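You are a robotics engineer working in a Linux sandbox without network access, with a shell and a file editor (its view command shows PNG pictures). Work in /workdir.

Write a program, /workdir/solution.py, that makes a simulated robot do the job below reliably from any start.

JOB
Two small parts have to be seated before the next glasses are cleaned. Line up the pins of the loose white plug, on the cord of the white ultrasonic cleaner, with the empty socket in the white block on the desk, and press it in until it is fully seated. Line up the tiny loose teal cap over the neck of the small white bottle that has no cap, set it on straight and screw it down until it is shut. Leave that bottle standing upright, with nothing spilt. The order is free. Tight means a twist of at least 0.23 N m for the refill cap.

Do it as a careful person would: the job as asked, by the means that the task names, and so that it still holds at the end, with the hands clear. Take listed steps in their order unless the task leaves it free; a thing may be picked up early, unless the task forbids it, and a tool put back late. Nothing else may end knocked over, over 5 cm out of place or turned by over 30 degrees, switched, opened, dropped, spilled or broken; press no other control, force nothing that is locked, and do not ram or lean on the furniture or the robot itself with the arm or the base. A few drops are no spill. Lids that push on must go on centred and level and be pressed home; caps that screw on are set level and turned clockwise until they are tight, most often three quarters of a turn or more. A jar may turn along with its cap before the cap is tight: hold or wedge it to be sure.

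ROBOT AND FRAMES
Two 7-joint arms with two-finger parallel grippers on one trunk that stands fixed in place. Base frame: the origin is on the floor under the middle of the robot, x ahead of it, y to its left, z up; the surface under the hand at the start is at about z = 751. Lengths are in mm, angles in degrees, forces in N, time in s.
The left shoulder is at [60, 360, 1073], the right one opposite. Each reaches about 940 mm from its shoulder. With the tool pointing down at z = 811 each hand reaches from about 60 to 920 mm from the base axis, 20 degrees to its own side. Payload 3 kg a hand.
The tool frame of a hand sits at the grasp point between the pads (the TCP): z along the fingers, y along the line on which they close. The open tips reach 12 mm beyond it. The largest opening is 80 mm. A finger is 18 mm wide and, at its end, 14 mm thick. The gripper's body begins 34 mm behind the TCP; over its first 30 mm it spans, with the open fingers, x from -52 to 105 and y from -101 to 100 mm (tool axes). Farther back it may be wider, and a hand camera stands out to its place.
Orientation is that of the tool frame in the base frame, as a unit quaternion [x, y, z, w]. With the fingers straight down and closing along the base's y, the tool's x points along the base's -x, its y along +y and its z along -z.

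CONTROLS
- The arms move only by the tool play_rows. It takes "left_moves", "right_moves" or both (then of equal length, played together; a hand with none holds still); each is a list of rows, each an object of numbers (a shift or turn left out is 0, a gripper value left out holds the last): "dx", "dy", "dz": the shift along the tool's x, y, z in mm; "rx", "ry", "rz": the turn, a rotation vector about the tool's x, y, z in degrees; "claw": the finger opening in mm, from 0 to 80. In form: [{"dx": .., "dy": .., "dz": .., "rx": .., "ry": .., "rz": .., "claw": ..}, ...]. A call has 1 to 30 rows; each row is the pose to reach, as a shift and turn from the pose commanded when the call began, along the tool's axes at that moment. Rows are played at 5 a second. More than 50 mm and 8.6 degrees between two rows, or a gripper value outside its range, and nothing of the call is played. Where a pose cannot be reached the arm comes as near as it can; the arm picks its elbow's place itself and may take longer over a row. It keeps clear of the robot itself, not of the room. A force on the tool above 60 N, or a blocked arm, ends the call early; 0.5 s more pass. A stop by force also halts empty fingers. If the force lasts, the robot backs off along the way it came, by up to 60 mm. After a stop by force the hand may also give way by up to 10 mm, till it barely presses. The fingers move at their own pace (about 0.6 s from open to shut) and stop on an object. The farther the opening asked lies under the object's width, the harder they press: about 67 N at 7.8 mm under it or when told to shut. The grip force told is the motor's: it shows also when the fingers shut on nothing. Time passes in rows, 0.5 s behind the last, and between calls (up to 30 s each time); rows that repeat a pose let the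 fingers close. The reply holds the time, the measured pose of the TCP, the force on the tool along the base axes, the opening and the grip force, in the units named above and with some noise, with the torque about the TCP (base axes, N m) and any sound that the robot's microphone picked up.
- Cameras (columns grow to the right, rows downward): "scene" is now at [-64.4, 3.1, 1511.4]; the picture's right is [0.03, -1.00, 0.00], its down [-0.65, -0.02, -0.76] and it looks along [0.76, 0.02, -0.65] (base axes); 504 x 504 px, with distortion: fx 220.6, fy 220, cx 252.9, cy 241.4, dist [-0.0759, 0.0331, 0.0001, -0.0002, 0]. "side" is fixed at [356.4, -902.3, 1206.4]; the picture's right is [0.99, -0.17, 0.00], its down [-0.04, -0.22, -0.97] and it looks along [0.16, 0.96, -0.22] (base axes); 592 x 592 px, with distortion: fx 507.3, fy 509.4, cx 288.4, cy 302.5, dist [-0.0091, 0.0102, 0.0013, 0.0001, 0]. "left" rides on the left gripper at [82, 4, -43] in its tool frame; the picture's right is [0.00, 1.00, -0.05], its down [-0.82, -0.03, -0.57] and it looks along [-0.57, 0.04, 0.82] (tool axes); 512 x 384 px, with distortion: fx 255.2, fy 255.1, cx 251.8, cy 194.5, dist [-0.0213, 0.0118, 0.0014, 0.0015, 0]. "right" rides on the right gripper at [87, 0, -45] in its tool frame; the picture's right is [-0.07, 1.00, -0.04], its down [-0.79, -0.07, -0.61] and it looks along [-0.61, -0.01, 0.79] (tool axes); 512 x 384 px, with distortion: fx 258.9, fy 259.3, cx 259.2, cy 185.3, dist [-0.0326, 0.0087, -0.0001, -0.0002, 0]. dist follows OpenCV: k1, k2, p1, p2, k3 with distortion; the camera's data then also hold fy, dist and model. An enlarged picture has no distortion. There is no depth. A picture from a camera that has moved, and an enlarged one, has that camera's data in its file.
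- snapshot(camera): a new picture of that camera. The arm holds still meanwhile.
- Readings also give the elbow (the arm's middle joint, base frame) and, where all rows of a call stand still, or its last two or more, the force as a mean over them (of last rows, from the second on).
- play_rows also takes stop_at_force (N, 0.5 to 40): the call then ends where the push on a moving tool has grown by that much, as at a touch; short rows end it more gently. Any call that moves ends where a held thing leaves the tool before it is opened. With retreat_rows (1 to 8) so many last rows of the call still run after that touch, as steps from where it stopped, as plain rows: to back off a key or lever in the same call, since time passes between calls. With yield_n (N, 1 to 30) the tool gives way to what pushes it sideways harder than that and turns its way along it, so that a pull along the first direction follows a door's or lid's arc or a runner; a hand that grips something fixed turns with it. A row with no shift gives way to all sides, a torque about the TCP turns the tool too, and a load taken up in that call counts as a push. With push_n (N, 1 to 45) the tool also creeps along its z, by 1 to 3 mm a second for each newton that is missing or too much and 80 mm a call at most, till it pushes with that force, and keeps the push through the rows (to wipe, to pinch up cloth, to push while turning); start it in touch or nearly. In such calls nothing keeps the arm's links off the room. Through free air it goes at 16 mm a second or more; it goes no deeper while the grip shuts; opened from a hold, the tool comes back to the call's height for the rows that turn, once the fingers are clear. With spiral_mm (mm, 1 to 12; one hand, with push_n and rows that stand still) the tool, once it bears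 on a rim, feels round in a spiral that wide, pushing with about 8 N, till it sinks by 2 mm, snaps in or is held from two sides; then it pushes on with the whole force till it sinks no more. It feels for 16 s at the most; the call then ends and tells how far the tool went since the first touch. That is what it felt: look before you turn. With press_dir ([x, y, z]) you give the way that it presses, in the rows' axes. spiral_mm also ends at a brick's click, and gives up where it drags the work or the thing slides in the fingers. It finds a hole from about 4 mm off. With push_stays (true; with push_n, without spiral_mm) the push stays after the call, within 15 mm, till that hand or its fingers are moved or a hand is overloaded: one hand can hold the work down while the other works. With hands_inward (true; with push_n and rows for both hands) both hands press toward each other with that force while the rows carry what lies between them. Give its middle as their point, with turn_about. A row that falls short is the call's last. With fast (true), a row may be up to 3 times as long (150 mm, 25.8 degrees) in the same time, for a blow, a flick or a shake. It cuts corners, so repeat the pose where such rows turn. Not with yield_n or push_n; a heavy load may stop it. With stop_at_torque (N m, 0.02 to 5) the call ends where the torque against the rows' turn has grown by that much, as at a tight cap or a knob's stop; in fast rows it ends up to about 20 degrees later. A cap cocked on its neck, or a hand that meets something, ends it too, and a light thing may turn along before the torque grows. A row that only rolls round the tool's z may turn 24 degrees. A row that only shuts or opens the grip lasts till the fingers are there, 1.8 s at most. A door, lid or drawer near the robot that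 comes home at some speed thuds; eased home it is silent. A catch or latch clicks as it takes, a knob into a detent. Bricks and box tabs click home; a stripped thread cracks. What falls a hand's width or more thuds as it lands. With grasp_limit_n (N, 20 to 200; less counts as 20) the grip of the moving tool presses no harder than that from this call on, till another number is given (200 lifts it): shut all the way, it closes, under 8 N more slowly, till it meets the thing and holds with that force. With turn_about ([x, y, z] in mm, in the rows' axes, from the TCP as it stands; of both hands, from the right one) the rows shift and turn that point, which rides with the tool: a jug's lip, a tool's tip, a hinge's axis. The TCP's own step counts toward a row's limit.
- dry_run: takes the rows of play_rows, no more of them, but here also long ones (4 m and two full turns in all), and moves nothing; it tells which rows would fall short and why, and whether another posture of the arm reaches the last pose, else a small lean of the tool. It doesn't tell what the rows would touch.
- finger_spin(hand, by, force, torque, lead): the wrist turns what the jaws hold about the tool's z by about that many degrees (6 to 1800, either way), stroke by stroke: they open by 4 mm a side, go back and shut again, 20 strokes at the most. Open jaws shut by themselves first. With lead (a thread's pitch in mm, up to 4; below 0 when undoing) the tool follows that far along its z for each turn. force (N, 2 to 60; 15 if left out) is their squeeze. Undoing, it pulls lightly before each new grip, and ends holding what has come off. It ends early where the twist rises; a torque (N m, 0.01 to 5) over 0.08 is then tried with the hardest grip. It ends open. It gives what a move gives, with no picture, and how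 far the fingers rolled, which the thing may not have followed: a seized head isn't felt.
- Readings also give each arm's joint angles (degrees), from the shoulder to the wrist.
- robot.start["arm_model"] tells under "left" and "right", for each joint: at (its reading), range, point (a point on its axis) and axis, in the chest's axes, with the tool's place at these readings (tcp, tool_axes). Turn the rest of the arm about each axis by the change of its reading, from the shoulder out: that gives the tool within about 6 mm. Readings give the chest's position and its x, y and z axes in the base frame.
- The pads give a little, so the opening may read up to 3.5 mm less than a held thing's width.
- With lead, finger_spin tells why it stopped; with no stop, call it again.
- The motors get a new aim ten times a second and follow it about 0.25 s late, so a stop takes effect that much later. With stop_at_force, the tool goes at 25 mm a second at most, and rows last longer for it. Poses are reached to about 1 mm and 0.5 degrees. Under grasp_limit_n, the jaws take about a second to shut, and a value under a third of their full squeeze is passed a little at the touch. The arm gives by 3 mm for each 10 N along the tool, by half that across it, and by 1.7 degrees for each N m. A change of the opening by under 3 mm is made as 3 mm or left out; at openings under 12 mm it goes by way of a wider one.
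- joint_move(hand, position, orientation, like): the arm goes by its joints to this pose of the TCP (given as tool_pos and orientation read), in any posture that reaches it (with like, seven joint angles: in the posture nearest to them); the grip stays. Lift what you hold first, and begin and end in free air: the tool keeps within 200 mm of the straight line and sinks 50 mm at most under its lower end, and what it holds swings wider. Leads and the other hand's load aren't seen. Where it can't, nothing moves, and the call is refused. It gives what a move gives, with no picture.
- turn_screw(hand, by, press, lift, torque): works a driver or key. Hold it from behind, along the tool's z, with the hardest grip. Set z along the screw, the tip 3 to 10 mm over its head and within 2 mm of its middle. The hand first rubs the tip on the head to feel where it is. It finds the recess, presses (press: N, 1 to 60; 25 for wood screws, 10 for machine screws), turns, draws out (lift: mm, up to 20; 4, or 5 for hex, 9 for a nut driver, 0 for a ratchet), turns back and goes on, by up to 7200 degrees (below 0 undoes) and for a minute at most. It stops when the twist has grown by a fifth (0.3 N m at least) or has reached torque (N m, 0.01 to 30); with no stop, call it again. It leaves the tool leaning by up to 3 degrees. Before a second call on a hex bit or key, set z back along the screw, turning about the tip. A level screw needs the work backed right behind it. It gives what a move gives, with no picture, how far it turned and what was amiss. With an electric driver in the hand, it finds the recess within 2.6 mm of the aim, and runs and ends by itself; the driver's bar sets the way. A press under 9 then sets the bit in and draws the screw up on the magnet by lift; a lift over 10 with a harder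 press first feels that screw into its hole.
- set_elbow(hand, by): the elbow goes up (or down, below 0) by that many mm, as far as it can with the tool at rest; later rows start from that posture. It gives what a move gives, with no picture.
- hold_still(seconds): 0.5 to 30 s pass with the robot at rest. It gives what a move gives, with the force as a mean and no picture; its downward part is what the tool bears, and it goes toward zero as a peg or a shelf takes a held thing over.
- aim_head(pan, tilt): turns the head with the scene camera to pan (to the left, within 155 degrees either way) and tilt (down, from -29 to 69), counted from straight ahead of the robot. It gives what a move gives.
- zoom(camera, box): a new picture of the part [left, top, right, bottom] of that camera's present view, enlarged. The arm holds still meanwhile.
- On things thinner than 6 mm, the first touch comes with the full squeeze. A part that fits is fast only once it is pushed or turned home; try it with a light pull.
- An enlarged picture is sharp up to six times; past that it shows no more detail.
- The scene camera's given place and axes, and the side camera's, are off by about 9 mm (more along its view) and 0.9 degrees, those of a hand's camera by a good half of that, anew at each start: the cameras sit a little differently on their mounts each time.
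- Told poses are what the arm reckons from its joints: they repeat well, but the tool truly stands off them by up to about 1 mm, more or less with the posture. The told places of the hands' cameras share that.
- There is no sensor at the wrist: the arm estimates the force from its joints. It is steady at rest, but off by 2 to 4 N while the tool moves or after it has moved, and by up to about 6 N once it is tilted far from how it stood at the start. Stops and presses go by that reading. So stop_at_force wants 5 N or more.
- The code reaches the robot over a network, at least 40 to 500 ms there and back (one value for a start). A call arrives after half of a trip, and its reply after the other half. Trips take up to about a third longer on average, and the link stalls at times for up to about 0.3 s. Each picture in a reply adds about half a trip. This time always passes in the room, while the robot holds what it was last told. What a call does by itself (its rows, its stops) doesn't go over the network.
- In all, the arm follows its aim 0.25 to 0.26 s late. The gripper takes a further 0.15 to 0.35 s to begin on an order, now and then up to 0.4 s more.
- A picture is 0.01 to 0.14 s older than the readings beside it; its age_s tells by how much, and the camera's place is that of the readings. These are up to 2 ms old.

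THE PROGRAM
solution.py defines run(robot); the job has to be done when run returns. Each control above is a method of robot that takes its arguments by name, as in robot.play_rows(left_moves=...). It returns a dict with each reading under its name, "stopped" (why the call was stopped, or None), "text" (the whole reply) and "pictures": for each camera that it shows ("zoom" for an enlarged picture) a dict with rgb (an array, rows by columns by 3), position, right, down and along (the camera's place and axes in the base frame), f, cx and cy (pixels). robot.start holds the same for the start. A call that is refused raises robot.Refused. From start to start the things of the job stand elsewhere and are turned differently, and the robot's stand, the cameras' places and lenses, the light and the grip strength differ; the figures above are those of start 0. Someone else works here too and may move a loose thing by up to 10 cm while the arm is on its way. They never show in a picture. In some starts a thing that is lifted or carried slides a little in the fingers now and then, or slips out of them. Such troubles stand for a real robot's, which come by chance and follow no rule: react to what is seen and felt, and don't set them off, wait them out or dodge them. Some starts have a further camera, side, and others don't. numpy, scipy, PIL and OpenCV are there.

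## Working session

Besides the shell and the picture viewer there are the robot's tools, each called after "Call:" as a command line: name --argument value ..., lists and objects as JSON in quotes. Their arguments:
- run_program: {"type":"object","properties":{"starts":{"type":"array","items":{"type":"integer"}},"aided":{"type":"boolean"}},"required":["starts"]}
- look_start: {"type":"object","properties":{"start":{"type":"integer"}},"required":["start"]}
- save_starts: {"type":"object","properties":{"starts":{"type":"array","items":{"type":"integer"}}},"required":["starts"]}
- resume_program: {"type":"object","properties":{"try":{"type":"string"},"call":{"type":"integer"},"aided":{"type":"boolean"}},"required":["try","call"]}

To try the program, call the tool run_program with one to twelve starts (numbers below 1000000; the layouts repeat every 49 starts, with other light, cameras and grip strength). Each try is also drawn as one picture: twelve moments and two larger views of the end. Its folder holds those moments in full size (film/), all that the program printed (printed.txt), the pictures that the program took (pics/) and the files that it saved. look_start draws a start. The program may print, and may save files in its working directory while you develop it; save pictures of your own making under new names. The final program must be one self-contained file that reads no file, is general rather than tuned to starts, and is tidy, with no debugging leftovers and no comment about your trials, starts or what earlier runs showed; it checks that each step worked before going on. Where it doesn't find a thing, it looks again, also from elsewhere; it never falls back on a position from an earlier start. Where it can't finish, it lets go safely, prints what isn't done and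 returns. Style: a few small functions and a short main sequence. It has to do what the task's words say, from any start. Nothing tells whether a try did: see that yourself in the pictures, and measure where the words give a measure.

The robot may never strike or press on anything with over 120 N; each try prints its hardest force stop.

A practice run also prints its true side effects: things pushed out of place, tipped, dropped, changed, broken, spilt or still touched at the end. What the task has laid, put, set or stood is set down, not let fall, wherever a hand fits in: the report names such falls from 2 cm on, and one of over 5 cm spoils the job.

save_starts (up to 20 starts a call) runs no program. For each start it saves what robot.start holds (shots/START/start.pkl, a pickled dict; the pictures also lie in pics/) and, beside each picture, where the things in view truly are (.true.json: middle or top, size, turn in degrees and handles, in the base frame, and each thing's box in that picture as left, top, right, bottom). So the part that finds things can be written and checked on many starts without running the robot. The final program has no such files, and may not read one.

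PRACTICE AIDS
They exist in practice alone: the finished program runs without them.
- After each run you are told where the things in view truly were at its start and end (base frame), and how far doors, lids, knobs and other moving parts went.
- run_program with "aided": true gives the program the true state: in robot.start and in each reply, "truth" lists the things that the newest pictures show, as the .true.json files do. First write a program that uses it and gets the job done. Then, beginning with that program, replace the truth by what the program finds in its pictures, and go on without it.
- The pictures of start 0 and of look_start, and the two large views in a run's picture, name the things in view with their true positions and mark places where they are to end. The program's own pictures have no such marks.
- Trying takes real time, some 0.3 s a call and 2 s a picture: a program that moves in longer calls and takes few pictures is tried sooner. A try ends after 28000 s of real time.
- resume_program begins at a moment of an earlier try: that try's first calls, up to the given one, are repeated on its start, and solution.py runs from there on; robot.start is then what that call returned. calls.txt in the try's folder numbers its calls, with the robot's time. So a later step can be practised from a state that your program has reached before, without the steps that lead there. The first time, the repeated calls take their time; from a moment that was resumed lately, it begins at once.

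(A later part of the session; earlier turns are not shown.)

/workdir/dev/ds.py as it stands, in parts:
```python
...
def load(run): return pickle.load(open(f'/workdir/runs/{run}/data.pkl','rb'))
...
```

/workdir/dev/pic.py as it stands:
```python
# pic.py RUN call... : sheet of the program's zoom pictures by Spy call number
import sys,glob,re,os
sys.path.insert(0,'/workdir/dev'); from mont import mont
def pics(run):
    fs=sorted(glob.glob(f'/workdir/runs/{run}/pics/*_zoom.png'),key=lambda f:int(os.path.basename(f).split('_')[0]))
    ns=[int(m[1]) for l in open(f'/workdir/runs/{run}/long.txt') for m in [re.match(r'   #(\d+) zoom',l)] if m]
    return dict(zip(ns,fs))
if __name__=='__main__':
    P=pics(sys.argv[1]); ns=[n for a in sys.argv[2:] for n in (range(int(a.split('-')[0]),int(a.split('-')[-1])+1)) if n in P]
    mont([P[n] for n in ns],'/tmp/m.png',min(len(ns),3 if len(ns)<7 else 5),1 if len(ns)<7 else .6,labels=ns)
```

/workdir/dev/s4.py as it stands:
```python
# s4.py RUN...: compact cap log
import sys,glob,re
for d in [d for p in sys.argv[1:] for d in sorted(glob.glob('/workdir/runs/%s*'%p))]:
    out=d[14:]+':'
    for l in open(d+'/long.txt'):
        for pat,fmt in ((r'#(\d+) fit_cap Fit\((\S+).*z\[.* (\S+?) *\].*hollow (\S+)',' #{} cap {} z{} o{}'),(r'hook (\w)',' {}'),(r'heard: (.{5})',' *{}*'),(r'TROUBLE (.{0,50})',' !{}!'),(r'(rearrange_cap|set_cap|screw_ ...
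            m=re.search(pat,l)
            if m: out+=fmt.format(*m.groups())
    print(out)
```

Call:
run_program --starts '[207,208,210,211,212,213,215,217]' --aided true

```text
start 207: the program ran to its end; ended at 629 s after 458 calls; force stops 0; side effects: none; picture: runs/056_start207/film.png
truly, at the start (base frame, mm): ultrasonic cleaner plug middle [691.0, 81.0, 775.0], turned 77.0 degrees; socket middle [794.0, -134.0, 834.0], turned -92.0 degrees; refill bottle middle [432.0, 53.0, 806.0], turned -68.0 degrees; keyboard middle [799.0, 191.0, 1043.0], turned -90.0 degrees; cleaner lid middle [622.0, 268.0, 847.0], turned to -0.0 degrees (shut 0.0, open 98.0); cleaner start button middle [559.0, 210.0, 838.0], slid to -0.0 (shut 0.0, open 2.0); ultrasonic cleaner middle [611.0, 268.0, 797.0], turned -92.0 degrees; computer mouse middle [955.0, 27.0, 1048.0], turned -136.0 degrees; reading glasses middle [756.0, 164.0, 777.0], turned -84.0 degrees; ultrasonic cleaner cord middle [692.0, 50.0, 767.0]
truly, at the end (base frame, mm): ultrasonic cleaner plug middle [781.0, -133.0, 834.0], turned -91.0 degrees; socket middle [794.0, -134.0, 834.0], turned -92.0 degrees; refill bottle middle [434.0, 50.0, 806.0], turned -72.0 degrees; refill cap middle [560.0, 568.0, 855.0], turned -69.0 degrees; measuring jug middle [420.0, 660.0, 827.0], turned -92.0 degrees; empty refill bottle middle [560.0, 568.0, 808.0], turned -69.0 degrees
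truly, parts that move: cleaner lid turns from 0 (shut) to 98 (open) degrees: -0 at the start, -0 to -0 on the way, -0 at the end; cleaner start button slides from 0 (shut) to 2 (open) mm: -0 at the start, -0 to -0 on the way, -0 at the end; reading glasses left temple turns from 84 (shut) to 0 (open) degrees: 0 at the start, 0 to 0 on the way, 0 at the end; reading glasses right temple turns from 88 (shut) to 0 (open) degrees: 0 at the start, 0 to 0 on the way, 0 at the end; desk lamp switch slides from 0 (shut) to 2 (open) mm: -0 at the start, -0 to -0 on the way, -0 at the end; computer power button slides from 0 (shut) to 2 (open) mm: -0 at the start, -0 to -0 on the way, -0 at the end; top pedestal drawer slides from 0 (shut) to 455 (open) mm: 0 at the start, 0 to 0 on the way, 0 at the end; middle pedestal drawer slides from 0 (shut) to 455 (open) mm: 0 at the start, 0 to 0 on the way, 0 at the end

start 208: the program ran to its end; ended at 564 s after 348 calls; force stops 0; side effects: none; picture: runs/056_start208/film.png
truly, at the start (base frame, mm): ultrasonic cleaner plug middle [682.0, 50.0, 777.0], turned 22.0 degrees; socket middle [930.0, -140.0, 835.0], turned -90.0 degrees; refill bottle middle [440.0, 88.0, 807.0], turned 38.0 degrees; cleaner lid middle [745.0, 256.0, 849.0], turned to -0.0 degrees (shut 0.0, open 98.0); cleaner start button middle [683.0, 196.0, 839.0], slid to -0.0 (shut 0.0, open 2.0); ultrasonic cleaner middle [734.0, 256.0, 798.0], turned -90.0 degrees; refill cap middle [687.0, 543.0, 856.0], turned -90.0 degrees; lens brush middle [737.0, 454.0, 763.0], turned 2.0 degrees; empty refill bottle middle [687.0, 544.0, 809.0], turned -90.0 degrees; keyboard middle [956.0, 154.0, 1045.0], turned -100.0 degrees;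 measuring jug middle [539.0, 607.0, 828.0], turned -146.0 degrees; refill cap middle [541.0, -18.0, 763.0], turned -117.0 degrees; reading glasses middle [880.0, 156.0, 779.0], turned -82.0 degrees; ultrasonic cleaner cord middle [760.0, 21.0, 786.0]
truly, at the end (base frame, mm): ultrasonic cleaner plug middle [916.0, -139.0, 835.0], turned -90.0 degrees; socket middle [930.0, -140.0, 835.0], turned -90.0 degrees; refill bottle middle [438.0, 90.0, 807.0], turned 30.0 degrees; measuring jug middle [539.0, 607.0, 828.0], turned -146.0 degrees
truly, parts that move: cleaner lid turns from 0 (shut) to 98 (open) degrees: -0 at the start, -0 to -0 on the way, -0 at the end; cleaner start button slides from 0 (shut) to 2 (open) mm: -0 at the start, -0 to -0 on the way, -0 at the end; reading glasses left temple turns from 84 (shut) to 0 (open) degrees: 0 at the start, 0 to 0 on the way, 0 at the end; desk lamp switch slides from 0 (shut) to 2 (open) mm: -0 at the start, -0 to -0 on the way, -0 at the end; reading glasses right temple turns from 88 (shut) to 0 (open) degrees: 0 at the start, 0 to 0 on the way, 0 at the end; top pedestal drawer slides from 0 (shut) to 455 (open) mm: 0 at the start, 0 to 0 on the way, 0 at the end; computer power button slides from 0 (shut) to 2 (open) mm: -0 at the start, -0 to -0 on the way, -0 at the end; middle pedestal drawer slides from 0 (shut) to 455 (open) mm: 0 at the start, 0 to 0 on the way, 0 at the end

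start 210: the program ran to its end; ended at 543 s after 352 calls; force stops 0; side effects: none; picture: runs/056_start210/film.png
truly, at the start (base frame, mm): ultrasonic cleaner plug middle [669.0, 83.0, 764.0], turned 107.0 degrees; socket middle [937.0, -76.0, 821.0], turned -84.0 degrees; refill bottle middle [546.0, 194.0, 793.0], turned -57.0 degrees; cleaner lid middle [711.0, 298.0, 834.0], turned to -0.0 degrees (shut 0.0, open 98.0); cleaner start button middle [656.0, 232.0, 825.0], slid to -0.0 (shut 0.0, open 2.0); keyboard middle [922.0, 245.0, 1029.0], turned -89.0 degrees; ultrasonic cleaner middle [700.0, 297.0, 783.0], turned -84.0 degrees; refill cap middle [609.0, 580.0, 842.0], turned -74.0 degrees; refill cap middle [551.0, -9.0, 748.0], turned -123.0 degrees
truly, at the end (base frame, mm): ultrasonic cleaner plug middle [923.0, -77.0, 821.0], turned -85.0 degrees; socket middle [937.0, -76.0, 821.0], turned -84.0 degrees; refill bottle middle [549.0, 191.0, 793.0], turned -59.0 degrees; refill cap middle [609.0, 580.0, 842.0], turned -74.0 degrees; measuring jug middle [456.0, 659.0, 813.0], turned -84.0 degrees
truly, parts that move: cleaner lid turns from 0 (shut) to 98 (open) degrees: -0 at the start, -0 to -0 on the way, -0 at the end; cleaner start button slides from 0 (shut) to 2 (open) mm: -0 at the start, -0 to -0 on the way, -0 at the end; reading glasses left temple turns from 84 (shut) to 0 (open) degrees: 0 at the start, 0 to 0 on the way, 0 at the end; reading glasses right temple turns from 88 (shut) to 0 (open) degrees: 0 at the start, 0 to 0 on the way, 0 at the end; computer power button slides from 0 (shut) to 2 (open) mm: -0 at the start, -0 to -0 on the way, -0 at the end; top pedestal drawer slides from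 0 (shut) to 455 (open) mm: 0 at the start, 0 to 0 on the way, 0 at the end; desk lamp switch slides from 0 (shut) to 2 (open) mm: -0 at the start, -0 to -0 on the way, -0 at the end; middle pedestal drawer slides from 0 (shut) to 455 (open) mm: 0 at the start, 0 to 0 on the way, 0 at the end

start 211: the program ran to its end; ended at 1686 s after 1144 calls; force stops 0; side effects: none; picture: runs/056_start211/film.png
truly, at the start (base frame, mm): ultrasonic cleaner plug middle [869.0, -14.0, 772.0], turned -107.0 degrees; socket middle [929.0, -207.0, 829.0], turned -95.0 degrees; refill bottle middle [444.0, 164.0, 801.0], turned 152.0 degrees; cleaner start button middle [710.0, 147.0, 833.0], slid to -0.0 (shut 0.0, open 2.0); cleaner lid middle [776.0, 202.0, 842.0], turned to -0.0 degrees (shut 0.0, open 98.0); keyboard middle [949.0, 117.0, 1039.0], turned -93.0 degrees; refill cap middle [556.0, -66.0, 757.0], turned -127.0 degrees; ultrasonic cleaner middle [765.0, 203.0, 792.0], turned -95.0 degrees; refill cap middle [734.0, 514.0, 850.0], turned -130.0 degrees
truly, at the end (base frame, mm): ultrasonic cleaner plug middle [847.0, -30.0, 771.0], turned -135.0 degrees; socket middle [929.0, -207.0, 829.0], turned -95.0 degrees; refill bottle middle [443.0, 168.0, 801.0], turned 150.0 degrees; measuring jug middle [544.0, 618.0, 822.0], turned -56.0 degrees
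truly, parts that move: cleaner start button slides from 0 (shut) to 2 (open) mm: -0 at the start, -0 to -0 on the way, -0 at the end; cleaner lid turns from 0 (shut) to 98 (open) degrees: -0 at the start, -0 to -0 on the way, -0 at the end; reading glasses left temple turns from 84 (shut) to 0 (open) degrees: 0 at the start, 0 to 0 on the way, 0 at the end; desk lamp switch slides from 0 (shut) to 2 (open) mm: -0 at the start, -0 to -0 on the way, -0 at the end; reading glasses right temple turns from 88 (shut) to 0 (open) degrees: 0 at the start, 0 to 0 on the way, 0 at the end; computer power button slides from 0 (shut) to 2 (open) mm: -0 at the start, -0 to -0 on the way, -0 at the end; top pedestal drawer slides from 0 (shut) to 455 (open) mm: 0 at the start, 0 to 0 on the way, 0 at the end; middle pedestal drawer slides from 0 (shut) to 455 (open) mm: 0 at the start, 0 to 0 on the way, 0 at the end
plug_in, try 1: the fingers missed what they should take
plug_in, try 2: what the hand carried slipped out or got caught
plug_in, try 3: the fingers missed what they should take
plug_in, try 4: what the hand carried slipped out or got caught
plug_in, try 5: what the hand carried slipped out or got caught
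plug_in, try 6: what the hand carried slipped out or got caught
plug_in, try 7: the fingers missed what they should take
Not done: the plug is not seated in the socket.

start 212: the program ran to its end; ended at 680 s after 475 calls; force stops 0; side effects: none; picture: runs/056_start212/film.png
truly, at the start (base frame, mm): ultrasonic cleaner plug middle [712.0, -80.0, 763.0], turned -79.0 degrees; socket middle [764.0, -200.0, 819.0], turned -97.0 degrees; refill bottle middle [430.0, -117.0, 791.0], turned 64.0 degrees; keyboard middle [817.0, 146.0, 1029.0], turned -102.0 degrees; monitor power button middle [917.0, 285.0, 1114.0], slid to -0.0 (shut 0.0, open 2.0); cleaner lid middle [626.0, 214.0, 832.0], turned to -0.0 degrees (shut 0.0, open 98.0); cleaner start button middle [558.0, 162.0, 823.0], slid to -0.0 (shut 0.0, open 2.0); computer mouse middle [964.0, -34.0, 1034.0], turned -113.0 degrees; computer power button middle [939.0, 240.0, 886.0], slid to -0.0 (shut 0.0, open 2.0); ultrasonic cleaner middle [615.0, 215.0, 782.0], turned -97.0 degrees; reading glasses middle [752.0, 99.0, 761.0], turned -89.0 degrees; reading glasses right temple middle [832.0, 162.0, 761.0], turned to 0.0 degrees (shut 88.0, open 0.0); video cable middle [1079.0, 234.0, 1016.0]; ultrasonic cleaner cord middle [599.0, -18.0, 763.0]
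truly, at the end (base frame, mm): ultrasonic cleaner plug middle [751.0, -199.0, 819.0], turned -97.0 degrees; socket middle [764.0, -200.0, 819.0], turned -97.0 degrees; refill bottle middle [433.0, -119.0, 791.0], turned 64.0 degrees; refill cap middle [593.0, 508.0, 840.0], turned -140.0 degrees; measuring jug middle [457.0, 622.0, 812.0], turned -97.0 degrees
truly, parts that move: monitor power button slides from 0 (shut) to 2 (open) mm: -0 at the start, -0 to -0 on the way, -0 at the end; cleaner lid turns from 0 (shut) to 98 (open) degrees: -0 at the start, -0 to -0 on the way, -0 at the end; cleaner start button slides from 0 (shut) to 2 (open) mm: -0 at the start, -0 to -0 on the way, -0 at the end; computer power button slides from 0 (shut) to 2 (open) mm: -0 at the start, -0 to -0 on the way, -0 at the end; reading glasses right temple turns from 88 (shut) to 0 (open) degrees: 0 at the start, 0 to 0 on the way, 0 at the end; reading glasses left temple turns from 84 (shut) to 0 (open) degrees: 0 at the start, 0 to 0 on the way, 0 at the end; desk lamp switch slides from 0 (shut) to 2 (open) mm: -0 at the start, -0 to -0 on the way, -0 at the end; top pedestal drawer slides from 0 (shut) to 455 (open) mm: 0 at the start, 0 to 0 on the way, 0 at the end

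start 213: the program ran to its end; ended at 859 s after 583 calls; force stops 5, the hardest at 100 N; side effects: none; picture: runs/056_start213/film.png
truly, at the start (base frame, mm): ultrasonic cleaner plug middle [693.0, 3.0, 763.0], turned 107.0 degrees; socket middle [919.0, -172.0, 820.0], turned -91.0 degrees; refill bottle middle [505.0, 48.0, 792.0], turned 152.0 degrees; cleaner start button middle [676.0, 166.0, 824.0], slid to -0.0 (shut 0.0, open 2.0); cleaner lid middle [738.0, 226.0, 834.0], turned to -0.0 degrees (shut 0.0, open 98.0); ultrasonic cleaner middle [727.0, 226.0, 783.0], turned -91.0 degrees; refill cap middle [536.0, -66.0, 748.0], turned -110.0 degrees; refill cap middle [666.0, 534.0, 841.0], turned -137.0 degrees
truly, at the end (base frame, mm): ultrasonic cleaner plug middle [900.0, -172.0, 820.0], turned 91.0 degrees; socket middle [919.0, -172.0, 820.0], turned -91.0 degrees; refill bottle middle [503.0, 48.0, 792.0], turned 157.0 degrees; measuring jug middle [502.0, 658.0, 813.0], turned -38.0 degrees; refill cap middle [666.0, 534.0, 841.0], turned -137.0 degrees
truly, parts that move: cleaner start button slides from 0 (shut) to 2 (open) mm: -0 at the start, -0 to -0 on the way, -0 at the end; cleaner lid turns from 0 (shut) to 98 (open) degrees: -0 at the start, -0 to -0 on the way, -0 at the end; reading glasses left temple turns from 84 (shut) to 0 (open) degrees: 0 at the start, 0 to 0 on the way, 0 at the end; desk lamp switch slides from 0 (shut) to 2 (open) mm: -0 at the start, -0 to -0 on the way, -0 at the end; reading glasses right temple turns from 88 (shut) to 0 (open) degrees: 0 at the start, 0 to 0 on the way, 0 at the end; top pedestal drawer slides from 0 (shut) to 455 (open) mm: 0 at the start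, 0 to 0 on the way, 0 at the end; middle pedestal drawer slides from 0 (shut) to 455 (open) mm: 0 at the start, 0 to 0 on the way, 0 at the end
plug_in, try 1: the plug did not go home
plug_in, try 2: the plug did not go home
plug_in, try 3: the plug did not go home
plug_in, try 4: the plug did not go home
plug_in, try 5: the plug did not go home
plug_in, try 6: the plug did not go home
plug_in, try 7: the plug did not go home
Not done: the plug is not seated in the socket.

start 215: the program ran to its end; ended at 647 s after 432 calls; force stops 0; side effects: none; picture: runs/056_start215/film.png
truly, at the start (base frame, mm): ultrasonic cleaner plug middle [762.0, -86.0, 775.0], turned 118.0 degrees; socket middle [824.0, -189.0, 834.0], turned -89.0 degrees; refill bottle middle [401.0, 144.0, 806.0], turned -42.0 degrees; keyboard middle [819.0, 152.0, 1044.0], turned -93.0 degrees; cleaner lid middle [630.0, 203.0, 848.0], turned to -0.0 degrees (shut 0.0, open 98.0); cleaner start button middle [570.0, 141.0, 838.0], slid to -0.0 (shut 0.0, open 2.0); ultrasonic cleaner middle [619.0, 202.0, 797.0], turned -89.0 degrees; computer power button middle [936.0, 271.0, 901.0], slid to -0.0 (shut 0.0, open 2.0); reading glasses middle [767.0, 106.0, 778.0], turned -81.0 degrees; refill cap middle [448.0, -85.0, 762.0], turned -57.0 degrees; computer mouse middle [1000.0, -20.0, 1048.0], turned -110.0 degrees; monitor screen middle [919.0, 529.0, 1262.0], turned to -0.0 degrees (shut 0.0, open 15.0); refill cap middle [562.0, 490.0, 855.0], turned -35.0 degrees
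truly, at the end (base frame, mm): ultrasonic cleaner plug middle [811.0, -189.0, 834.0], turned -89.0 degrees; socket middle [824.0, -189.0, 834.0], turned -89.0 degrees; refill bottle middle [403.0, 143.0, 806.0], turned -44.0 degrees; refill cap middle [562.0, 490.0, 855.0], turned -35.0 degrees; measuring jug middle [407.0, 584.0, 827.0], turned -89.0 degrees; empty refill bottle middle [562.0, 490.0, 808.0], turned -35.0 degrees
truly, parts that move: cleaner lid turns from 0 (shut) to 98 (open) degrees: -0 at the start, -0 to -0 on the way, -0 at the end; cleaner start button slides from 0 (shut) to 2 (open) mm: -0 at the start, -0 to -0 on the way, -0 at the end; computer power button slides from 0 (shut) to 2 (open) mm: -0 at the start, -0 to -0 on the way, -0 at the end; monitor screen turns from 0 (shut) to 15 (open) degrees: -0 at the start, -0 to -0 on the way, -0 at the end; reading glasses left temple turns from 84 (shut) to 0 (open) degrees: 0 at the start, 0 to 0 on the way, 0 at the end; desk lamp switch slides from 0 (shut) to 2 (open) mm: -0 at the start, -0 to -0 on the way, -0 at the end; reading glasses right temple turns from 88 (shut) to 0 (open) degrees: 0 at the start, 0 to 0 on the way, 0 at the end; top pedestal drawer slides from 0 (shut) to 455 (open) mm: 0 at the start, 0 to 0 on the way, 0 at the end

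start 217: the program ran to its end; ended at 738 s after 446 calls; force stops 0; side effects: none; picture: runs/056_start217/film.png
truly, at the start (base frame, mm): ultrasonic cleaner plug middle [828.0, -86.0, 769.0], turned 6.0 degrees; socket middle [913.0, -164.0, 829.0], turned -92.0 degrees; refill bottle middle [588.0, 201.0, 801.0], turned 138.0 degrees; cleaner start button middle [679.0, 181.0, 833.0], slid to -0.0 (shut 0.0, open 2.0); cleaner lid middle [743.0, 239.0, 842.0], turned to -0.0 degrees (shut 0.0, open 98.0); ultrasonic cleaner middle [732.0, 239.0, 791.0], turned -92.0 degrees; refill cap middle [678.0, 537.0, 849.0], turned -69.0 degrees; measuring jug middle [560.0, 593.0, 821.0], turned -98.0 degrees; empty refill bottle middle [678.0, 537.0, 802.0], turned -69.0 degrees; refill cap middle [538.0, -19.0, 756.0], turned -34.0 degrees; keyboard middle [919.0, 161.0, 1038.0], turned -90.0 degrees; lens brush middle [768.0, 399.0, 757.0], turned -30.0 degrees
truly, at the end (base frame, mm): ultrasonic cleaner plug middle [899.0, -163.0, 829.0], turned -92.0 degrees; socket middle [913.0, -164.0, 829.0], turned -92.0 degrees; refill bottle middle [589.0, 198.0, 801.0], turned 136.0 degrees; measuring jug middle [560.0, 593.0, 821.0], turned -98.0 degrees
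truly, parts that move: cleaner start button slides from 0 (shut) to 2 (open) mm: -0 at the start, -0 to -0 on the way, -0 at the end; cleaner lid turns from 0 (shut) to 98 (open) degrees: -0 at the start, -0 to -0 on the way, -0 at the end; reading glasses left temple turns from 84 (shut) to 0 (open) degrees: 0 at the start, 0 to 0 on the way, 0 at the end; desk lamp switch slides from 0 (shut) to 2 (open) mm: -0 at the start, -0 to -0 on the way, -0 at the end; reading glasses right temple turns from 88 (shut) to 0 (open) degrees: 0 at the start, 0 to 0 on the way, 0 at the end; top pedestal drawer slides from 0 (shut) to 455 (open) mm: 0 at the start, 0 to 0 on the way, 0 at the end; middle pedestal drawer slides from 0 (shut) to 455 (open) mm: 0 at the start, 0 to 0 on the way, 0 at the end
```

```bash
cd /workdir; python dev/s3.py 056; python dev/s4.py 056
```

```text
056_start207:
  #95 fit 0.87 z0.89 p(-0.32l){side l15 r4 h0.0 a0 w-156} c0.86 c0.73 h0.99 touch18.4 spiral6.8 in6.8 insert touch5.9 *snap* press s(2.63r) CAP [ 0.  0. 48.] PLUG [-13.   1.   0.]
  cleaner [0. 0. 0.]
056_start208:
  #94 fit 0.98 z0.92 p(1.74r){side l3 r-1 h0.0 a-0 w236} c0.97 c0.97 h0.84 touch17.8 spiral6.5 in6.5 insert touch6.1 *snap* press s(2.72l) CAP [ 0.  0. 48.] PLUG [-14.   1.   0.]
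  cleaner [0. 0. 0.]
056_start210: p(1.68r){side l43 r-0 h0.0 a0 w-191} c0.98 c0.99 h0.98 touch13.0 in12.0 insert touch11.2 *snap* press s(2.40l) CAP [ 0.  0. 47.] PLUG [-14.  -1.   0.]
  cleaner [0. 0. 0.]
056_start211: p(-1.23r){side^ l49 r23 h0.1 a0 w-190} c0.94 c0.94 !the fingers missed what  g51.5
  #168 fit 0.96 z0.86 s(-0.59r){END l49 r40 h0.0 a0 w-46} c0.95 c0.96 !what the hand carried sl g58.0
  #242 fit 0.94 z0.93 p(-2.48r){SLV^ l24 r10 h0.2 a-0 w205} s(1.00r){END l53 r50 h0.0 a0 w-46} c0.94 c0.96 shift
  #315 fit 0.95 z0.93 s(0.62r){END l53 r50 h0.0 a-0 w-46} c0.94 c0.96 shift
  #389 fit 0.96 z0.9 s(-0.64r){END l46 r40 h0.0 a-0 w-50} c0.95 c0.96 shift
  #463 fit 0.96 z0.93 p(-1.52r){side^ l30 r11 h0.0 a0 w212} c0.84 c0.75 !the fingers missed what  g51.5
  #534 fit 0.97 z0.92 s(1.43l){END l53 r50 h0.0 a0 w-34} c0.93 c0.96 !what the hand carried sl g57.7
  #607 fit 0.94 z0.93 s(1.87l){END l52 r50 h0.0 a0 w-22} c0.93 c0.96 shift
  #683 fit 0.94 z0.79 p(-4.10r){side^ l32 r33 h0.0 a0 w183} s(1.60l){END l42 r50 h0.0 a0 w-22} c0.95 c0.93 !what the hand carried sl g57.4
  #761 fit 0.94 z0.82 s(1.76l){END l39 r40 h0.0 a-0 w-46} c0.95 c0.92 shift
  #838 fit 0.94 z0.93 p(-2.14r){SLV^ l23 r10 h0.1 a-0 w212} c0.56 c0.68 !what the hand carried sl g24.1
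  #913 fit 0.96 z0.96 p(-1.04r){side^ l31 r12 h0.0 a-0 w200} c0.89 c0.86 !the fingers missed what  g51.8 s(2.73l) CAP [ 0.  0. 48.] PLUG [-82. 177. -58.]
  cleaner [0. 0. 0.]
056_start212:
  #92 fit 0.94 z0.76 p(-4.88l){SLV^ l30 r-15 h3.8 a-0 w-176} s(1.61r){side l40 r0 h0.0 a0 w-49} c0.91 c0.9 shift
  #163 fit 0.96 z0.71 p(-0.25r){side l18 r-22 h0.0 a0 w13} c0.89 c0.9 h0.95 touch12.9 in7.4 insert touch8.7 *snap* press s(2.54l) CAP [ 0.  0. 48.] PLUG [-13.   1.   0.]
  cleaner [0. 0. 0.]
056_start213:
  #86 fit 0.95 z0.7 p(-0.23r){SLV^ l25 r10 h0.0 a0 w-21} c0.78 c0.86 h0.62 touch11.4 in9.6 insert touch11.9 press !the plug did not go home g79.9 touch6.4 press !the plug did not go home g79.9 touch7.9 press !the plug did not go home g79.9 touch7.4 press !the plug did not go home g79.9 touch6.4 press !the plug did not go home g79.9 touch7.6 press !the plug did not go home g79.9 touch6.1 press !the plug did not go home g79.9 s(2.57l) CAP [ 0.  0. 48.] PLUG [-19.   0.   0.]
  cleaner [  42. -101.    0.]
056_start215:
  #100 fit 0.94 z0.87 s(1.80l){side l51 r-0 h0.0 a-0 w-46} c0.94 c0.98 shift
  #172 fit 0.94 z0.82 p(1.99r){side l18 r-0 h0.0 a-0 w-158} c0.92 c0.79 h0.92 touch6.8 in6.4 insert touch5.5 *snap* press s(2.49r) CAP [ 0.  0. 48.] PLUG [-13.   0.   0.]
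  cleaner [0. 0. 0.]
056_start217:
  #95 fit 0.98 z0.87 s(0.62r){END l48 r-40 h0.0 a-0 w-34} c0.98 c0.96 shift
  #166 fit 0.98 z0.88 p(1.90r){side l6 r1 h0.0 a0 w-54} c0.95 c0.95 h0.96 touch11.9 in7.1 insert touch6.1 *snap* press s(2.49r) CAP [ 0.  0. 47.] PLUG [-14.   1.   0.]
  cleaner [0. 0. 0.]
056_start207: *snap'* #186 cap 0.99 z1. o1.00 rearrange_cap #222 cap 0.99 z1. o1.00 F m0.58bottlel T set_cap P(2.63r 3.01) m0.78bottler -0.01 -0.01 0.01 -0.04 -0.01 0.03 -0.05 -0.01 0.00 0.02 -0.01 -0.06 -0.02 -0.07 0.00 -0.01 -0.03 0.03 0.34 0.47 0.46 screw_cap CAP [ 0.  0. 48.] PLUG [-13.   1.   0.] t625.9
056_start208: *snap'* #184 cap 0.99 z1. o1.00 T set_cap P(2.72l 3.67) 0.02 0.00 -0.01 0.06 -0.01 0.01 0.00 -0.02 0.10 0.31 0.40 0.36 screw_cap CAP [ 0.  0. 48.] PLUG [-14.   1.   0.] t560.9
056_start210: *snap'* #181 cap 1.00 z1. o1.00 T set_cap P(2.40l 3.40) m0.79bottlel -0.10 0.05 -0.12 -0.05 -0.14 -0.17 0.10 -0.12 0.03 0.15 0.49 0.44 screw_cap CAP [ 0.  0. 47.] PLUG [-14.  -1.   0.] t540.3
056_start211: !plug_in the fingers missed what they should take! !plug_in what the hand carried slipped out or got c! !plug_in the fingers missed what they should take! !plug_in what the hand carried slipped out or got c! !plug_in what the hand carried slipped out or got c! !plug_in what the hand carried slipped out or got c! !plug_in the fingers missed what they should take! #967 cap 1.00 z1. o1.00 F m0.50bottler T set_cap P(2.73l 3.71) m0.79bottlel -0.06 -0.24 0.00 -0.11 -0.05 0.01 -0.22 -0.09 0.02 0.32 0.46 0.49 screw_cap CAP [ 0.  0. 48.] PLUG [-82. 177. -58.] t1682.6
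056_start212: *snap'* #255 cap 1.00 z1. o1.00 T set_cap P(2.54l 3.36) m0.78bottlel -0.01 -0.02 -0.01 -0.12 0.01 0.04 0.01 -0.21 -0.10 -0.03 -0.03 -0.07 -0.09 -0.04 -0.03 -0.17 -0.14 0.47 0.30 0.43 screw_cap CAP [ 0.  0. 48.] PLUG [-13.   1.   0.] t677.4
056_start213: !plug_in the plug did not go home! !plug_in the plug did not go home! !plug_in the plug did not go home! !plug_in the plug did not go home! !plug_in the plug did not go home! !plug_in the plug did not go home! !plug_in the plug did not go home! #376 cap 1.00 z1. o0.99 F m0.48bottler F m0.50bottler F m0.48bottler F m0.48bottler T set_cap P(2.57l 3.88) 0.01 -0.17 -0.01 0.01 0.01 0.00 0.01 -0.12 -0.09 0.37 0.46 0.44 screw_cap CAP [ 0.  0. 48.] PLUG [-19.   0.   0.] t856.0
056_start215: *snap'* #256 cap 0.99 z1. o1.00 F m0.49bottler T set_cap m0.79bottles P(2.49r 3.76) -0.02 -0.14 -0.18 0.05 0.00 -0.07 0.01 -0.01 0.10 0.58 0.38 0.35 screw_cap CAP [ 0.  0. 48.] PLUG [-13.   0.   0.] t644.6
056_start217: *snap'* #252 cap 1.00 z1. o1.00 F m0.54bottlel T set_cap P(2.49r 2.60) m0.78bottler -0.13 -0.14 0.02 -0.22 0.03 0.01 -0.01 -0.14 0.32 0.34 0.29 0.28 0.37 0.42 screw_cap CAP [ 0.  0. 47.] PLUG [-14.   1.   0.] t733.9
```

View /tmp/m.png

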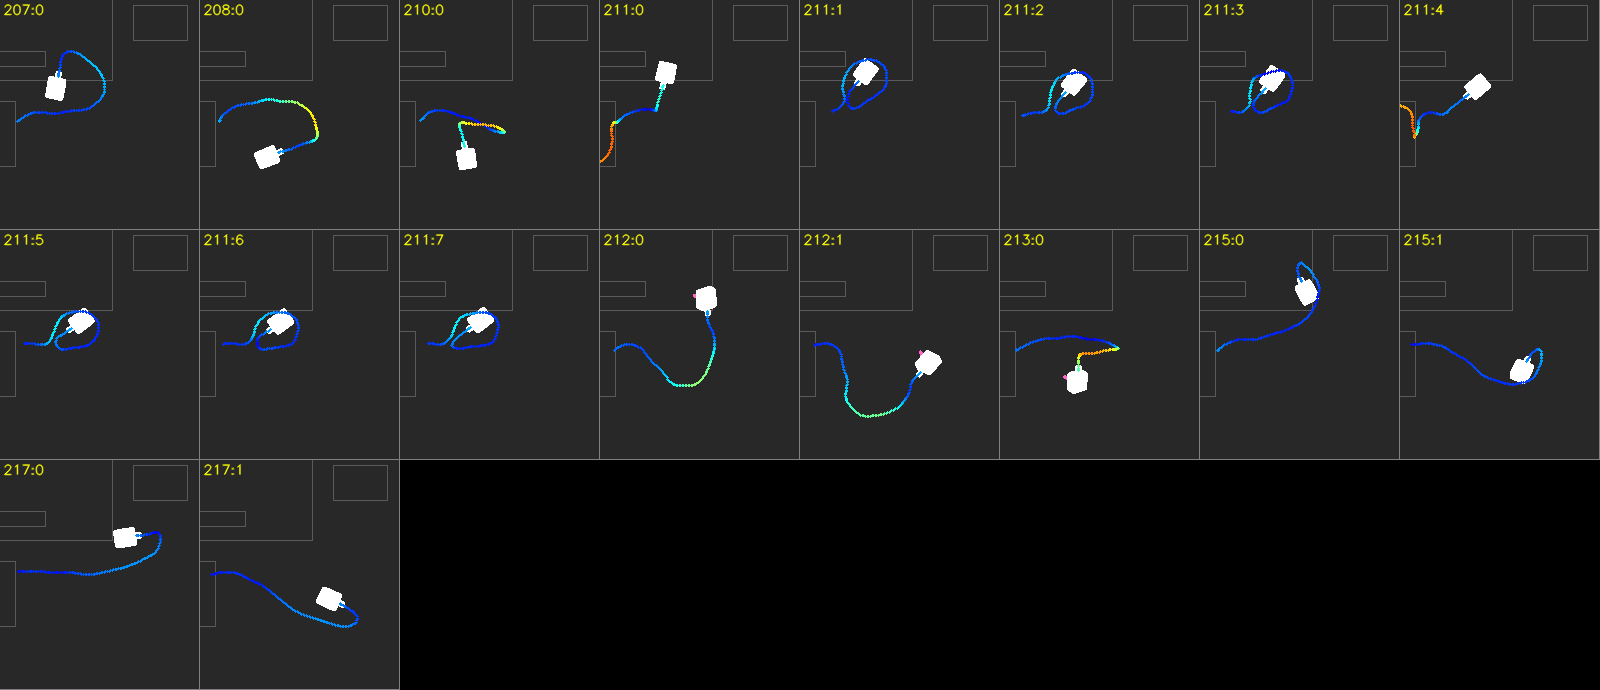

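```bash
cd /workdir && sed -n '/plan_plugging/,/TROUBLE/p' runs/056_start213/long.txt | grep -v '^  press\|joint' | cut -c1-190; python - <<'E'
import pickle
D=pickle.load(open('/workdir/runs/056_start213/data.pkl','rb'))
import itertools
print([(k,len(list(g))) for k,g in itertools.groupby(t['centre'] for t in D['truth']['ultrasonic cleaner'])])
E
```

```text
#91 plan_plugging Plan(-0.23 right [ -23.   59.   56.   94.  -34.   40. -152.] [ 882.  -170.7  852.5] z[ 0.9  -0.18 -0.41] h-11) {SLV^ l25 r10 h0.0 a0 w-21} (15s)
   #98 play_ r 161.7 [712.0, -47.8, 876.9] F [-0.2, -0.9, -1.7] Tz -0.32 -0.08 gap 23.8 0.2 [ -23.   58.   55.   94.  -34.   40. -152.]  
   #99 zoom right
  confirm plug 0.78 [-0.32 -0.07  0.68] [-1.71 -0.11 -0.17]
   #100 play_ r 165.6 [714.2, -19.4, 815.6] F [-0.1, -2.2, 0.3] Tz -0.32 0.01 gap 23.8 0.1 [ -16.   65.   50.   88.  -36.   36. -152.] {'stop_at_force': 12} 
   #101 play_ r 166.4 [714.4, -19.7, 815.7] F [0.0, -2.3, 0.2] Tz -0.32 0.02 gap 23.8 0.1 [ -16.   65.   50.   88.  -36.   36. -152.]  
   #102 play_ r 167.7 [714.5, -20.3, 815.8] F [-0.3, -1.6, -0.1] Tz -0.35 -0.08 gap 23.8 0.2 [ -16.   65.   50.   88.  -36.   36. -152.]  
   #103 play_ r 168.9 [714.0, -19.0, 815.5] F [-0.5, -1.5, 0.6] Tz -0.36 -0.18 gap 23.8 0.0 [ -16.   65.   50.   88.  -36.   37. -151.]  
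   #104 play_ r 170.2 [714.2, -19.8, 815.6] F [0.8, -1.6, 0.9] Tz -0.34 -0.08 gap 23.8 0.0 [ -16.   65.   50.   88.  -36.   36. -152.]  
   #105 play_ r 171.1 [713.8, -19.6, 814.4] F [1.1, -0.8, 0.2] Tz -0.35 -0.18 gap 23.8 0.0 [ -16.   65.   50.   88.  -36.   36. -151.] {'stop_at_force': 12} 
   #106 play_ r 171.9 [713.9, -20.1, 815.6] F [1.3, -1.4, 0.4] Tz -0.33 -0.08 gap 23.8 0.0 [ -16.   65.   51.   88.  -36.   36. -152.]  
   #107 play_ r 173.2 [715.1, -19.8, 815.8] F [1.4, -1.5, 0.6] Tz -0.36 0.1 gap 23.8 0.1 [ -16.   65.   50.   88.  -36.   37. -152.]  
   #108 play_ r 174.4 [714.2, -19.9, 816.0] F [1.8, -0.7, -0.2] Tz -0.38 -0.08 gap 23.8 0.1 [ -16.   65.   50.   88.  -36.   36. -151.]  
   #109 play_ r 175.7 [714.0, -19.2, 814.9] F [-0.1, -1.9, 1.8] Tz -0.37 -0.02 gap 23.8 0.0 [ -16.   65.   50.   88.  -36.   36. -152.]  
   #110 zoom right
  confirm plug 0.86 [ 1.06 -1.03  1.57] [-0.1  -1.39 -0.07]
   #111 play_ r 178.2 [717.5, -7.1, 785.9] F [0.4, -1.7, -0.8] Tz -0.37 0.15 gap 23.8 0.0 [ -13.   69.   48.   84.  -37.   35. -152.] {'stop_at_force': 12} 
   #112 play_ r 179.1 [717.3, -7.1, 786.3] F [0.3, -1.3, 0.0] Tz -0.37 -0.05 gap 23.8 0.0 [ -13.   69.   48.   84.  -36.   36. -152.]  
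   #113 play_ r 180.3 [717.3, -5.9, 786.9] F [1.1, -1.0, 1.1] Tz -0.37 -0.08 gap 23.8 0.0 [ -13.   69.   48.   84.  -36.   35. -152.]  
   #114 play_ r 181.6 [717.4, -7.6, 786.4] F [-0.5, -1.9, 0.6] Tz -0.36 0.01 gap 23.8 0.1 [ -13.   69.   48.   85.  -36.   35. -152.]  
   #115 play_ r 182.8 [717.7, -6.4, 786.5] F [1.2, -1.4, 1.2] Tz -0.37 -0.02 gap 23.8 0.1 [ -12.   69.   48.   84.  -36.   36. -152.]  
   #116 play_ r 184.1 [717.7, -6.4, 786.6] F [1.3, -1.3, 1.4] Tz -0.37 -0.03 gap 9.5 65.2 [ -12.   69.   48.   84.  -36.   36. -152.]  
   #117 play_ r 185.3 [715.8, -5.9, 806.1] F [0.3, -2.0, -0.3] Tz -0.38 -0.1 gap 9.5 65.2 [ -13.   66.   49.   86.  -36.   36. -151.]  
   #118 play_ r 187.0 [716.4, -5.7, 825.0] F [1.4, -2.7, -2.9] Tz -0.31 -0.16 gap 9.5 65.1 [   2.   61.   40.   72.  -40.   60. -144.]  
   #119 play_ r 188.6 [721.5, -41.4, 824.1] F [0.3, 0.1, -1.8] Tz -0.3 -0.18 gap 9.5 64.6 [  -2.   59.   40.   77.  -40.   58. -146.]  
   #120 play_ r 190.0 [724.8, -77.1, 824.8] F [-0.6, 0.2, -1.1] Tz -0.32 -0.2 gap 9.5 64.8 [  -6.   57.   40.   81.  -40.   57. -149.]  
   #121 play_ r 191.5 [729.6, -113.4, 824.0] F [-1.1, -0.3, -1.7] Tz -0.33 -0.13 gap 9.5 64.9 [ -10.   56.   40.   83.  -40.   56. -152.]  
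   #122 play_ r 194.2 [843.5, -169.5, 852.9] F [0.6, -1.4, -1.7] Tz -0.35 0.29 gap 9.5 65.0 [  14.   52.    2.   82. -125.   30.  -42.]  
   #123 zoom right
  in hand 0.62 [0.58 2.98 1.18] [ 0.16 -4.55 -1.24]
   #124 play_ r 195.8 [866.5, -170.1, 855.2] F [-0.5, 0.2, -2.0] Tz -0.34 0.02 gap 9.5 65.2 [  14.   56.    3.   75. -114.   32.  -51.]  
   #125 play_ r 197.1 [867.1, -170.6, 854.9] F [1.1, -1.0, -2.2] Tz -0.34 0.22 gap 9.5 65.3 [  14.   56.    2.   75. -115.   33.  -50.]  
   #126 play_ r 198.3 [867.1, -170.0, 856.4] F [0.4, -2.4, -2.1] Tz -0.34 0.25 gap 9.5 64.8 [  14.   56.    2.   75. -115.   32.  -51.]  
   #127 play_ r 199.6 [867.3, -169.7, 855.2] F [0.8, -2.9, -1.3] Tz -0.35 0.41 gap 9.5 65.2 [  14.   56.    2.   75. -115.   33.  -50.]  
  near 199.6 [867.3, -169.7, 855.2] F [0.8, -2.9, -1.3] gap 9.5 ([878.0, -171.0, 821.0], 90.0, 89) ([919.0, -172.0, 820.0], -91.0, 90)
   #128 play_ r 202.6 [882.7, -171.2, 855.1] F [2.2, -3.7, -3.5] Tz -0.27 0.27 gap 9.5 65.1 [  13.   59.    3.   70. -112.   32.  -54.] {'stop_at_force': 8} ["stopped in row 12 (right hand):
  touch 11.4 202.6 [882.7, -171.2, 855.1] F [2.2, -3.7, -3.5] gap 9.5 ([893.0, -172.0, 821.0], 90.0, 88)
   #129 play_ r 204.6 [884.8, -171.0, 855.6] F [-0.1, -4.4, -2.5] Tz -0.31 0.24 gap 9.5 65.3 [  13.   59.    3.   69. -111.   31.  -56.] {'stop_at_force': 15} ["stopped in row 5 (right hand)
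  in 9.6 204.6 [884.8, -171.0, 855.6] F [-0.1, -4.4, -2.5] gap 9.5 ([895.0, -171.0, 821.0], 89.0, 87)
   #130 play_ r 205.6 [884.6, -169.6, 855.4] F [-0.2, -1.4, -1.3] Tz -0.32 0.26 gap 24.5 0.0 [  13.   59.    2.   70. -112.   32.  -55.]  
   #131 play_ r 207.5 [823.8, -152.0, 883.9] F [0.3, -1.5, -2.0] Tz -0.39 0.15 gap 24.5 0.2 [  17.   46.    2.   88. -115.   36.  -47.]  
#131 insert_plug   
   #134 play_ r 213.4 [813.0, -170.2, 820.5] F [0.6, -1.6, -1.2] Tz -0.25 0.37 gap 0.0 49.7 [  50.   63.  -38.   91. -144.   41.   11.]  
   #135 play_ r 217.8 [859.5, -170.5, 820.5] F [0.1, -0.4, -0.4] Tz -0.25 0.16 gap 0.0 49.6 [  43.   68.  -37.   77. -142.   35.    7.] {'stop_at_force': 6} ["stopped in row 18 (right hand):
  touch 11.9 217.8 [859.5, -170.5, 820.5] F [0.1, -0.4, -0.4] gap 0.0 ([895.0, -172.0, 820.0], 90.0, 92)
   #136 play_ r 218.6 [859.7, -170.5, 820.6] F [-2.4, -0.4, 0.2] Tz -0.24 0.16 gap 0.0 49.5 [  43.   68.  -37.   77. -142.   35.    7.]  
   #137 play_ r 219.5 [859.8, -170.5, 820.6] F [-5.6, -0.8, 1.1] Tz -0.24 0.16 gap 0.0 49.1 [  43.   68.  -37.   77. -142.   35.    7.]  
   #138 play_ r 220.4 [860.6, -170.5, 820.8] F [-8.0, 0.3, 1.5] Tz -0.25 0.08 gap 0.0 49.5 [  43.   68.  -37.   77. -142.   35.    7.]  
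   #139 play_ r 221.2 [861.9, -170.2, 821.0] F [-7.7, 0.4, 1.0] Tz -0.24 0.13 gap 0.0 49.2 [  43.   69.  -37.   76. -142.   35.    6.]  
   #140 play_ r 222.1 [863.5, -170.9, 821.2] F [-8.1, -0.6, 1.7] Tz -0.25 0.25 gap 0.0 49.6 [  43.   69.  -37.   76. -142.   35.    7.]  
   #141 play_ r 222.9 [864.3, -170.5, 821.5] F [-9.0, -1.5, 2.8] Tz -0.25 0.23 gap 0.0 49.6 [  43.   69.  -37.   75. -142.   35.    6.]  
   #142 play_ r 223.8 [864.7, -170.7, 821.6] F [-10.5, -1.2, 3.1] Tz -0.25 0.3 gap 0.0 49.9 [  42.   69.  -37.   75. -142.   35.    6.]  
   #143 play_ r 224.6 [865.4, -170.6, 821.8] F [-14.4, -1.7, 3.9] Tz -0.25 0.32 gap 0.0 50.0 [  42.   69.  -37.   75. -142.   35.    6.]  
   #144 play_ r 225.5 [865.8, -170.6, 821.9] F [-16.3, -2.1, 4.4] Tz -0.25 0.37 gap 0.0 49.5 [  42.   69.  -37.   75. -142.   35.    6.]  
   #145 play_ r 226.3 [865.8, -170.6, 821.9] F [-20.0, -2.5, 5.1] Tz -0.25 0.37 gap 0.0 49.5 [  42.   69.  -37.   75. -142.   35.    6.]  
   #146 play_ r 227.2 [865.9, -170.3, 821.8] F [-22.8, -2.6, 6.1] Tz -0.24 0.37 gap 0.0 49.2 [  42.   69.  -37.   75. -142.   35.    6.]  
   #147 play_ r 228.1 [866.0, -170.3, 821.8] F [-26.5, -3.3, 6.8] Tz -0.25 0.36 gap 0.0 49.4 [  42.   69.  -37.   75. -142.   35.    6.]  
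   #148 play_ r 228.9 [866.0, -170.3, 821.8] F [-29.5, -3.7, 7.4] Tz -0.25 0.36 gap 0.0 49.4 [  42.   69.  -37.   75. -142.   35.    6.]  
   #149 play_ r 229.8 [866.1, -170.3, 821.9] F [-34.9, -4.5, 8.4] Tz -0.25 0.34 gap 0.0 49.4 [  42.   69.  -37.   75. -142.   35.    6.]  
   #150 play_ r 230.6 [866.2, -170.3, 821.9] F [-38.4, -4.8, 9.3] Tz -0.25 0.34 gap 0.0 49.5 [  42.   70.  -37.   74. -142.   35.    6.]  
   #151 play_ r 231.5 [866.2, -170.3, 821.9] F [-41.3, -5.2, 10.1] Tz -0.24 0.34 gap 0.0 49.8 [  42.   70.  -37.   74. -142.   35.    6.]  
   #152 play_ r 232.3 [866.8, -170.1, 821.7] F [-44.4, -5.5, 10.5] Tz -0.25 0.34 gap 0.0 49.7 [  42.   70.  -37.   74. -141.   35.    6.]  
   #153 play_ r 233.2 [867.1, -169.9, 821.9] F [-46.8, -6.3, 11.6] Tz -0.26 0.33 gap 0.0 49.3 [  42.   70.  -37.   74. -141.   35.    6.]  
   #154 play_ r 234.1 [867.8, -169.7, 822.0] F [-50.5, -5.6, 12.9] Tz -0.25 0.32 gap 0.0 49.7 [  42.   70.  -37.   74. -141.   35.    6.]  
   #155 play_ r 236.1 [829.8, -171.0, 820.1] F [0.3, -0.8, -0.3] Tz -0.23 0.22 gap 0.0 49.5 [  47.   64.  -37.   86. -144.   38.    9.]  
  after 236.1 [829.8, -171.0, 820.1] F [0.3, -0.8, -0.3] gap 0.0 ([900.0, -172.0, 820.0], 91.0, 91) ([919.0, -172.0, 820.0], -91.0, 90)
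   #156 play_ r 237.6 [829.9, -171.3, 819.9] F [0.2, -0.8, -0.3] Tz -0.23 0.23 gap 79.9 0.1 [  47.   64.  -37.   86. -144.   38.    9.]  
#156 press_plug   
TROUBLE plug_in the plug did not go home
[([727.0, 226.0, 783.0], 74), ([766.0, 127.0, 783.0], 17), ([767.0, 126.0, 783.0], 2), ([768.0, 125.0, 783.0], 93), ([769.0, 125.0, 783.0], 252)]
```

```bash
cd /workdir && python dev/pic.py 056_start213 110 123 157-172
```

```text
(no output)
```

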